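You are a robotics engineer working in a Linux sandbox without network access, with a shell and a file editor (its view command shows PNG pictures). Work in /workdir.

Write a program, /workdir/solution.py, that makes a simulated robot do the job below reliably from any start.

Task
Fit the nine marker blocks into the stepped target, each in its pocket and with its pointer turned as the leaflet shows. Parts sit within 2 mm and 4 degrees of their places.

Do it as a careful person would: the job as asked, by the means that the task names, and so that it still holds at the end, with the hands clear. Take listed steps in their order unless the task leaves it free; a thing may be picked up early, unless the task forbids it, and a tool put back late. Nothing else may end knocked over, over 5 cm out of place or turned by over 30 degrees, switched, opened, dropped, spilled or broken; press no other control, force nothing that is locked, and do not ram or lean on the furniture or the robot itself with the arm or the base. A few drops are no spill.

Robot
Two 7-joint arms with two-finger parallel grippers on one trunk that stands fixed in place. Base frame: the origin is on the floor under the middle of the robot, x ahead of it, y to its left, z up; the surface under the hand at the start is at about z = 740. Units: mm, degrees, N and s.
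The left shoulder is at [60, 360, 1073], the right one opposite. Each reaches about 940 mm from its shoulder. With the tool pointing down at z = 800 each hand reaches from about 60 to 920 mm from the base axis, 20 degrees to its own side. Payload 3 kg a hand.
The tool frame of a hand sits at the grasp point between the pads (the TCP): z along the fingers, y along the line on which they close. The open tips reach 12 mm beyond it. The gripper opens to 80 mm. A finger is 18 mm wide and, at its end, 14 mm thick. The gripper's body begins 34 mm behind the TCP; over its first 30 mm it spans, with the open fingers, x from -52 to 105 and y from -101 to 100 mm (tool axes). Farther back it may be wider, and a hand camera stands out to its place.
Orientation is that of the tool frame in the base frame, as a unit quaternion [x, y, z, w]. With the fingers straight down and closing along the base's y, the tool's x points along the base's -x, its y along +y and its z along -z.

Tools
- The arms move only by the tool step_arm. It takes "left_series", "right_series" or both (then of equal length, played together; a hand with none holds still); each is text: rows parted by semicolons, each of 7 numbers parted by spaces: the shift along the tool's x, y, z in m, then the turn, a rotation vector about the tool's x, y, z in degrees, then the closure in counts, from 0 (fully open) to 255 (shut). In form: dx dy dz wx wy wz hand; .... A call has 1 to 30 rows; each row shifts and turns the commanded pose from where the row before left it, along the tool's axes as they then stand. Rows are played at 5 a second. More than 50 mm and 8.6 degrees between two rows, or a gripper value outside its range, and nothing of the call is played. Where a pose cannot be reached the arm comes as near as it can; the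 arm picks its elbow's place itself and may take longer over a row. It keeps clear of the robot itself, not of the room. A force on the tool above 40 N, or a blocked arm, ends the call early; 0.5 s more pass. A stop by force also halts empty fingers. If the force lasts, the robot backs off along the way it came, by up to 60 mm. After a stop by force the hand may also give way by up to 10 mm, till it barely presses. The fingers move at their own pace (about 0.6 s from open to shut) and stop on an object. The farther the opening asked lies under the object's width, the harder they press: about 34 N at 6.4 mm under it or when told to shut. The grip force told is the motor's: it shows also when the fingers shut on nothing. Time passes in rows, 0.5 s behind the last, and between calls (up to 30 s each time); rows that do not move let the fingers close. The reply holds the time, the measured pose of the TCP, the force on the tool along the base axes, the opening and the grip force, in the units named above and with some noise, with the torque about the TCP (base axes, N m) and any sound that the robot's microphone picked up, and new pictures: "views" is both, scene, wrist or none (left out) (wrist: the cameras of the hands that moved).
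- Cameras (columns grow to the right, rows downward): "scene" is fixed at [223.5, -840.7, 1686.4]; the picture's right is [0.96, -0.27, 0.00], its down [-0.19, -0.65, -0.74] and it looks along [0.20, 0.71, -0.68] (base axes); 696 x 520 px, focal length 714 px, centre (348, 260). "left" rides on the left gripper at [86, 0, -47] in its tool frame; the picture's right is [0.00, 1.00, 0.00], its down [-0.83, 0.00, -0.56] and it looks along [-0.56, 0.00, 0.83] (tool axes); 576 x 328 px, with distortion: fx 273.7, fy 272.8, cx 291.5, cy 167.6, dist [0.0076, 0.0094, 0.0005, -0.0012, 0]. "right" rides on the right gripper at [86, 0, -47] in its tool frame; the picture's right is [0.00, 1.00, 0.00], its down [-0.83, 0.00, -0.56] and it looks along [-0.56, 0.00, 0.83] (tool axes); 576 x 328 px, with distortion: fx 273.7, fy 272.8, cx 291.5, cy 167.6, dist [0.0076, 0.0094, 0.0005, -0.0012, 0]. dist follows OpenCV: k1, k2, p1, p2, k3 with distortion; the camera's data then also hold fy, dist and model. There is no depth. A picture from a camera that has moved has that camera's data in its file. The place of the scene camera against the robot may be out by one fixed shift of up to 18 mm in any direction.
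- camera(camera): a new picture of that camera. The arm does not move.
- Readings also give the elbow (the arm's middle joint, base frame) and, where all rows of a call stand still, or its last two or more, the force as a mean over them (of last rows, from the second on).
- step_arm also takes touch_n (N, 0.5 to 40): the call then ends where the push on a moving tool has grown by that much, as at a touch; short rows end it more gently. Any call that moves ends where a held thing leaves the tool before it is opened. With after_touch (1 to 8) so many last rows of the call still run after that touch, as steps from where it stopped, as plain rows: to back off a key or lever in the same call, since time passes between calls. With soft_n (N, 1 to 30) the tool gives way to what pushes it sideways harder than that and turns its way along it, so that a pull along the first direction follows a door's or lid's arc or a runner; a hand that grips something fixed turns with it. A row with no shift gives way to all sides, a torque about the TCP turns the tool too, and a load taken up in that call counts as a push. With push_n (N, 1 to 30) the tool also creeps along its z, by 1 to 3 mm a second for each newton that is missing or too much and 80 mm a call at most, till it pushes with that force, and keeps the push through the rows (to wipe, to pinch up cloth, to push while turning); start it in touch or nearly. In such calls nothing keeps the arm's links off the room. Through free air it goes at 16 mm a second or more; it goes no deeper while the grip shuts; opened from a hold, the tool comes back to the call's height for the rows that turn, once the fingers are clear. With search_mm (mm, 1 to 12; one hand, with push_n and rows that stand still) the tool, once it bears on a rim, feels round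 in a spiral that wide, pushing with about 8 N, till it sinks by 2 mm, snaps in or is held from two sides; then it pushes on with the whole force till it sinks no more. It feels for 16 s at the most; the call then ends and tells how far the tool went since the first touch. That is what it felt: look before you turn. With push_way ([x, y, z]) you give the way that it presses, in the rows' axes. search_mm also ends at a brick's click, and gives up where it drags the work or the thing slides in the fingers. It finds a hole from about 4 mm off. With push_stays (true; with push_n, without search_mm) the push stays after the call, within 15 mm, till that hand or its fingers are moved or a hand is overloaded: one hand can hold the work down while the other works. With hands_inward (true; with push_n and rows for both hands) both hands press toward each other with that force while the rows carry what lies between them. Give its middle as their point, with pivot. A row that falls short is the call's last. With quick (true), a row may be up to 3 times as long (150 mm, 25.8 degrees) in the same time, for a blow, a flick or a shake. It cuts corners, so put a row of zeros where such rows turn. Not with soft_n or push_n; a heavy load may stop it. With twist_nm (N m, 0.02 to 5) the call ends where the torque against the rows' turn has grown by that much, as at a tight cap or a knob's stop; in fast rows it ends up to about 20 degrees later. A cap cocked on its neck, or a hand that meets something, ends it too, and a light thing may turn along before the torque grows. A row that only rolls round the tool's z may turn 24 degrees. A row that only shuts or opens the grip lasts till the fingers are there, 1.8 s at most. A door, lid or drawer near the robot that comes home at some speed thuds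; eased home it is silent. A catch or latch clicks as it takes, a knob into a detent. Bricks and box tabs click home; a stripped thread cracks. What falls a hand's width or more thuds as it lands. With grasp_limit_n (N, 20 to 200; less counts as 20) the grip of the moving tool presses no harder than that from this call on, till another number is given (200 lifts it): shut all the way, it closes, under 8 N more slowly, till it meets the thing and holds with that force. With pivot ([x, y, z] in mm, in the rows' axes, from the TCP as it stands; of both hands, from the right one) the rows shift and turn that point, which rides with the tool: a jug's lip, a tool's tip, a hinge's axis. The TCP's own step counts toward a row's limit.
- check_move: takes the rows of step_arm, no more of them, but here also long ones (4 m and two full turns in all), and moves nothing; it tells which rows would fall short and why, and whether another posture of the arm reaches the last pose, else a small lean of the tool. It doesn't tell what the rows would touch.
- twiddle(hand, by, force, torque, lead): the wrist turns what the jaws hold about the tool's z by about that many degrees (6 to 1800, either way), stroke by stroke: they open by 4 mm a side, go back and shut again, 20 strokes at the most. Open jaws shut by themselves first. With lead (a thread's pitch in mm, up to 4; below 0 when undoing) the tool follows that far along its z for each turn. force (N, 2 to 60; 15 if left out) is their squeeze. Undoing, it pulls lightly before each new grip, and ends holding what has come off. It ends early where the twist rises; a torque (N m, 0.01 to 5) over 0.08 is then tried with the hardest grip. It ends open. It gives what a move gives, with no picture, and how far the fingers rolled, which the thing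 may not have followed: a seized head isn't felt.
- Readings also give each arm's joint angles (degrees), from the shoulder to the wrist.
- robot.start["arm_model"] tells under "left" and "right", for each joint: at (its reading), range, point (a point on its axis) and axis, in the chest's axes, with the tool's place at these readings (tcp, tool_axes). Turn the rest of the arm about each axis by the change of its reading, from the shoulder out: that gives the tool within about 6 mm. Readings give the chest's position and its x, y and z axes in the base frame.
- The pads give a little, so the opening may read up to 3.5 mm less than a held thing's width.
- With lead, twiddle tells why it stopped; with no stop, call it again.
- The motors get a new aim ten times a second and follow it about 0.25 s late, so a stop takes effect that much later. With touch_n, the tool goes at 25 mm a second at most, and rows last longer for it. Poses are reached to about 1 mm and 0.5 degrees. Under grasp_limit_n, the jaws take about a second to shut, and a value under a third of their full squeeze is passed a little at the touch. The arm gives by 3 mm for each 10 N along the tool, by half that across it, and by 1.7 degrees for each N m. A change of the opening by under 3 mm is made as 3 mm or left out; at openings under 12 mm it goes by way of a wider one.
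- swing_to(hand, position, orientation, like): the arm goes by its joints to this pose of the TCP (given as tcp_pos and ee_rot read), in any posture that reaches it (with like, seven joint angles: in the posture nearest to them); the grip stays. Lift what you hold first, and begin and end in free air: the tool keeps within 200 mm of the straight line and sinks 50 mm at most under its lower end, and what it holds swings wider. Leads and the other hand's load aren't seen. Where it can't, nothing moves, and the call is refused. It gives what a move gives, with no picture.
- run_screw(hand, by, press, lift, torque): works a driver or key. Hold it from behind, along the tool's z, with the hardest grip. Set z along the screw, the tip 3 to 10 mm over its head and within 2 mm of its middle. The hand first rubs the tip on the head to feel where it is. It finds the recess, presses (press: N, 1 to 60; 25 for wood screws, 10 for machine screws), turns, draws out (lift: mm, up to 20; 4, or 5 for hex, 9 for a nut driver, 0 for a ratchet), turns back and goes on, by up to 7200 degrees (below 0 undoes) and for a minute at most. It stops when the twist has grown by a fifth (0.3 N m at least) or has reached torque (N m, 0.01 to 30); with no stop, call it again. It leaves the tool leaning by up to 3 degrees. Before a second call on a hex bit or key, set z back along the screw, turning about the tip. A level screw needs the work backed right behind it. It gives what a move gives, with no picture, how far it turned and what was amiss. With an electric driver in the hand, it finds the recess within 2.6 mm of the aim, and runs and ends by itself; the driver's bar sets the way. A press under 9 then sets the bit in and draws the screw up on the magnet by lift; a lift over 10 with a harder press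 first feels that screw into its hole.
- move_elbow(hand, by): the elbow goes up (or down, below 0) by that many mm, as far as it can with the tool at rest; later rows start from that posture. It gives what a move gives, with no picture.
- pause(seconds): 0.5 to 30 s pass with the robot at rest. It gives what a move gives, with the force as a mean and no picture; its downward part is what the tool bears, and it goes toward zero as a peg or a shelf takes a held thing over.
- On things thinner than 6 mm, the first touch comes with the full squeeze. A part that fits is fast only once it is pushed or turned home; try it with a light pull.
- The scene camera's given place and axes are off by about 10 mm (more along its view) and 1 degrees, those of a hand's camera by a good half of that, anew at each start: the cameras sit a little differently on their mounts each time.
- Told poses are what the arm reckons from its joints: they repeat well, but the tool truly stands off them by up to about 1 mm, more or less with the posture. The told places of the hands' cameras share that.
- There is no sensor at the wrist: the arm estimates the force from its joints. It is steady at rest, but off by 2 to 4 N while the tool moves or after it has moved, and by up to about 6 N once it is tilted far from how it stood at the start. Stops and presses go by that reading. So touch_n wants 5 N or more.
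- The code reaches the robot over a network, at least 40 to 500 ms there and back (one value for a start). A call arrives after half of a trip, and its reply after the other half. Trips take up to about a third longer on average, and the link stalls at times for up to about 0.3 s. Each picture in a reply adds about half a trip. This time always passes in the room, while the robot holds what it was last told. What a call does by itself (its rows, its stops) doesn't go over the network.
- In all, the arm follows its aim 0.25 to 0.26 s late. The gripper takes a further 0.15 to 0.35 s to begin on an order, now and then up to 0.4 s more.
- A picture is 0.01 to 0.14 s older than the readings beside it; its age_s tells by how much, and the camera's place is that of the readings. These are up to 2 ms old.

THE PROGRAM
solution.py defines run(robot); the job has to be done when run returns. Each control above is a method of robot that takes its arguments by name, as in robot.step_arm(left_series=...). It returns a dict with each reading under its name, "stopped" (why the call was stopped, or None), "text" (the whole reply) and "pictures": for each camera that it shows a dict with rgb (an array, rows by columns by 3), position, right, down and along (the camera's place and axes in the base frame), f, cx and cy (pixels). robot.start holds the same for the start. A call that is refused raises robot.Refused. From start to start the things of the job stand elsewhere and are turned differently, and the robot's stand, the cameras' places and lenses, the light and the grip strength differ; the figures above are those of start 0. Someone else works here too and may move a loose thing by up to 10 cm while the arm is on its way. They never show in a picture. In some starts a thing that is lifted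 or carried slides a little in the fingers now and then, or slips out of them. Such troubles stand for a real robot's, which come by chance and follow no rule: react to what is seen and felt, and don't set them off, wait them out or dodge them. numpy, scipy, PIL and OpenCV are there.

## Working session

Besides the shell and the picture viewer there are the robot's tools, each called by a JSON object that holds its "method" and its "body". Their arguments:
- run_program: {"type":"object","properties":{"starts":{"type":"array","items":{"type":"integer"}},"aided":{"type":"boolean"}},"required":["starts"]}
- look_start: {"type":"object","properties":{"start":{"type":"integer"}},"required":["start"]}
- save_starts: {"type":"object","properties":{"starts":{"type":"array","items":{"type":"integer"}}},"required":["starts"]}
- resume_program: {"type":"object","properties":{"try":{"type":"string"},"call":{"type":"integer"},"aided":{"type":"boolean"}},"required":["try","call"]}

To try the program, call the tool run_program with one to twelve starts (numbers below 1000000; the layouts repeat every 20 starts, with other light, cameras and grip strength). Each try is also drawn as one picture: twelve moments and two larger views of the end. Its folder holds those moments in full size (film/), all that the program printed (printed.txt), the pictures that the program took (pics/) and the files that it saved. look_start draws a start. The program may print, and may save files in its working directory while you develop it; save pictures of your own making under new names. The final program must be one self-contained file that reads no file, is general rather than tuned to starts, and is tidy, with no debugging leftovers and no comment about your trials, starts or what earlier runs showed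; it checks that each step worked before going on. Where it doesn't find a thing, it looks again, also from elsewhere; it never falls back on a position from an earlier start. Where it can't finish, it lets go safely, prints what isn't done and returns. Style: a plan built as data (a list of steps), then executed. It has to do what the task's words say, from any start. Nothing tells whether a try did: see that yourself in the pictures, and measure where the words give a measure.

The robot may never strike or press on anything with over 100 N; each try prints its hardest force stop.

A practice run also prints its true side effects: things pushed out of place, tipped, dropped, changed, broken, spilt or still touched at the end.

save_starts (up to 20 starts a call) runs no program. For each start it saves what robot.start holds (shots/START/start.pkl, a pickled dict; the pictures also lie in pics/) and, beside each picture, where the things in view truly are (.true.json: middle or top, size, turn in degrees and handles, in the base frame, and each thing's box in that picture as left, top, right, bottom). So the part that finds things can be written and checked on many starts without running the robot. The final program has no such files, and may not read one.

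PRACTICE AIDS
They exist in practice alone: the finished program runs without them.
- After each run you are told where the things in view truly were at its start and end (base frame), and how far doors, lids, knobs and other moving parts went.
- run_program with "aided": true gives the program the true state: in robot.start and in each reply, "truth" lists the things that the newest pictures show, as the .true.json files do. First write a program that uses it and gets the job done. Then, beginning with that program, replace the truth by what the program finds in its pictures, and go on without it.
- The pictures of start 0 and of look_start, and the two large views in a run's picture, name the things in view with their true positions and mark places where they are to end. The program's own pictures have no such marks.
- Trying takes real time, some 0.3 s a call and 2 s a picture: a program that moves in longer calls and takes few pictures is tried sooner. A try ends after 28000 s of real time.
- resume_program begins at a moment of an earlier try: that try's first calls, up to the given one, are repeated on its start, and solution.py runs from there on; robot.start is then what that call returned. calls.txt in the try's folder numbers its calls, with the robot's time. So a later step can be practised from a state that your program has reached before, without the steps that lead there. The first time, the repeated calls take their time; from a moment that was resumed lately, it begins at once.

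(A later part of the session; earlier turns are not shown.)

```bash
cd /workdir && python - <<'E'
import glob,cv2,numpy as np
ims=[]
for d in sorted(glob.glob('runs/017_start*')):
    p=sorted(glob.glob(d+'/pics/*.png'))[-1]
    im=cv2.rotate(cv2.imread(p)[:, 108:468],cv2.ROTATE_180); cv2.putText(im,d[-3:],(5,20),0,0.7,(0,255,255),2); ims.append(im)
cv2.imwrite('dev/m017.png',np.vstack([np.hstack(ims[i:i+4]) for i in range(0,8,4)]))
E
md5sum solution.py runs/017_start301/solution.py runs/016_start300/solution.py; grep -c "left the tool" runs/01[67]_start*/printed.txt | grep -v ":0"; grep -h "^fit" runs/01[67]_start*/printed.txt | wc -l
```

```text
171c97ac407fcad3f006ed612961e4c9  solution.py
171c97ac407fcad3f006ed612961e4c9  runs/017_start301/solution.py
171c97ac407fcad3f006ed612961e4c9  runs/016_start300/solution.py
runs/016_start318/printed.txt:1
runs/017_start301/printed.txt:3
runs/017_start316/printed.txt:2
7
```

View /workdir/dev/m017.png

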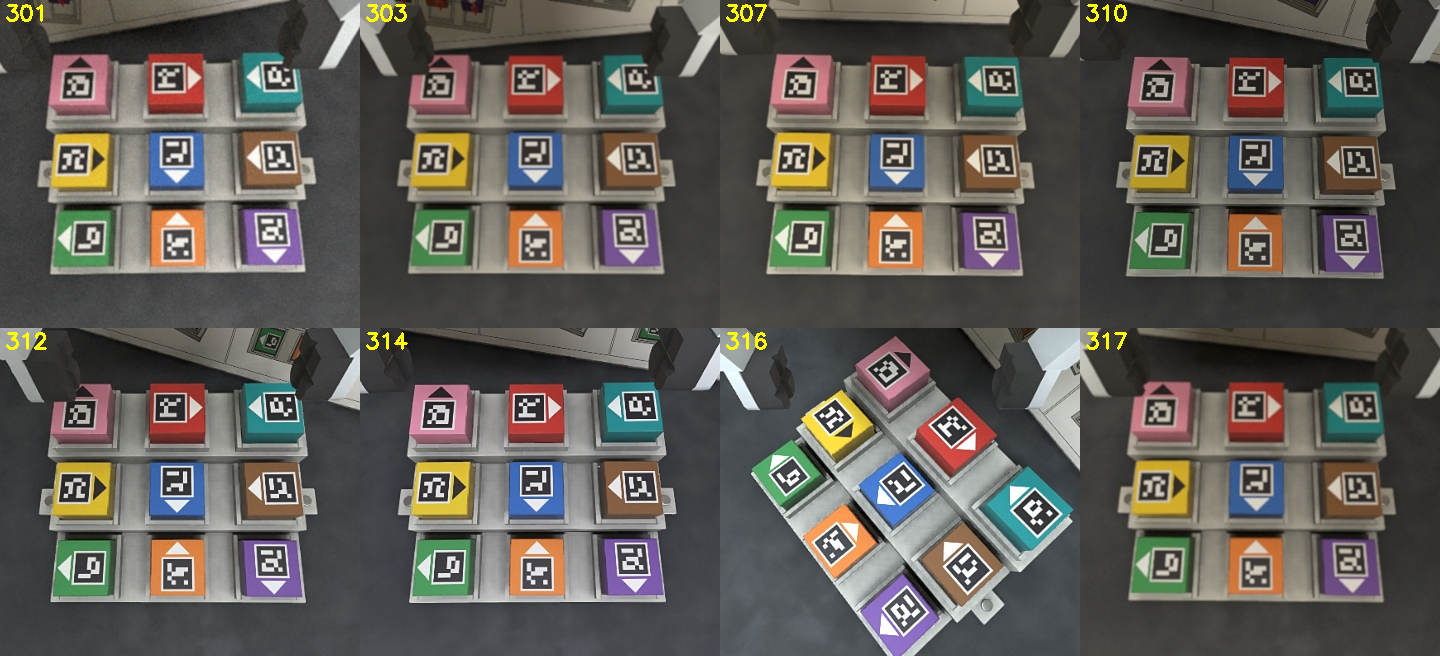

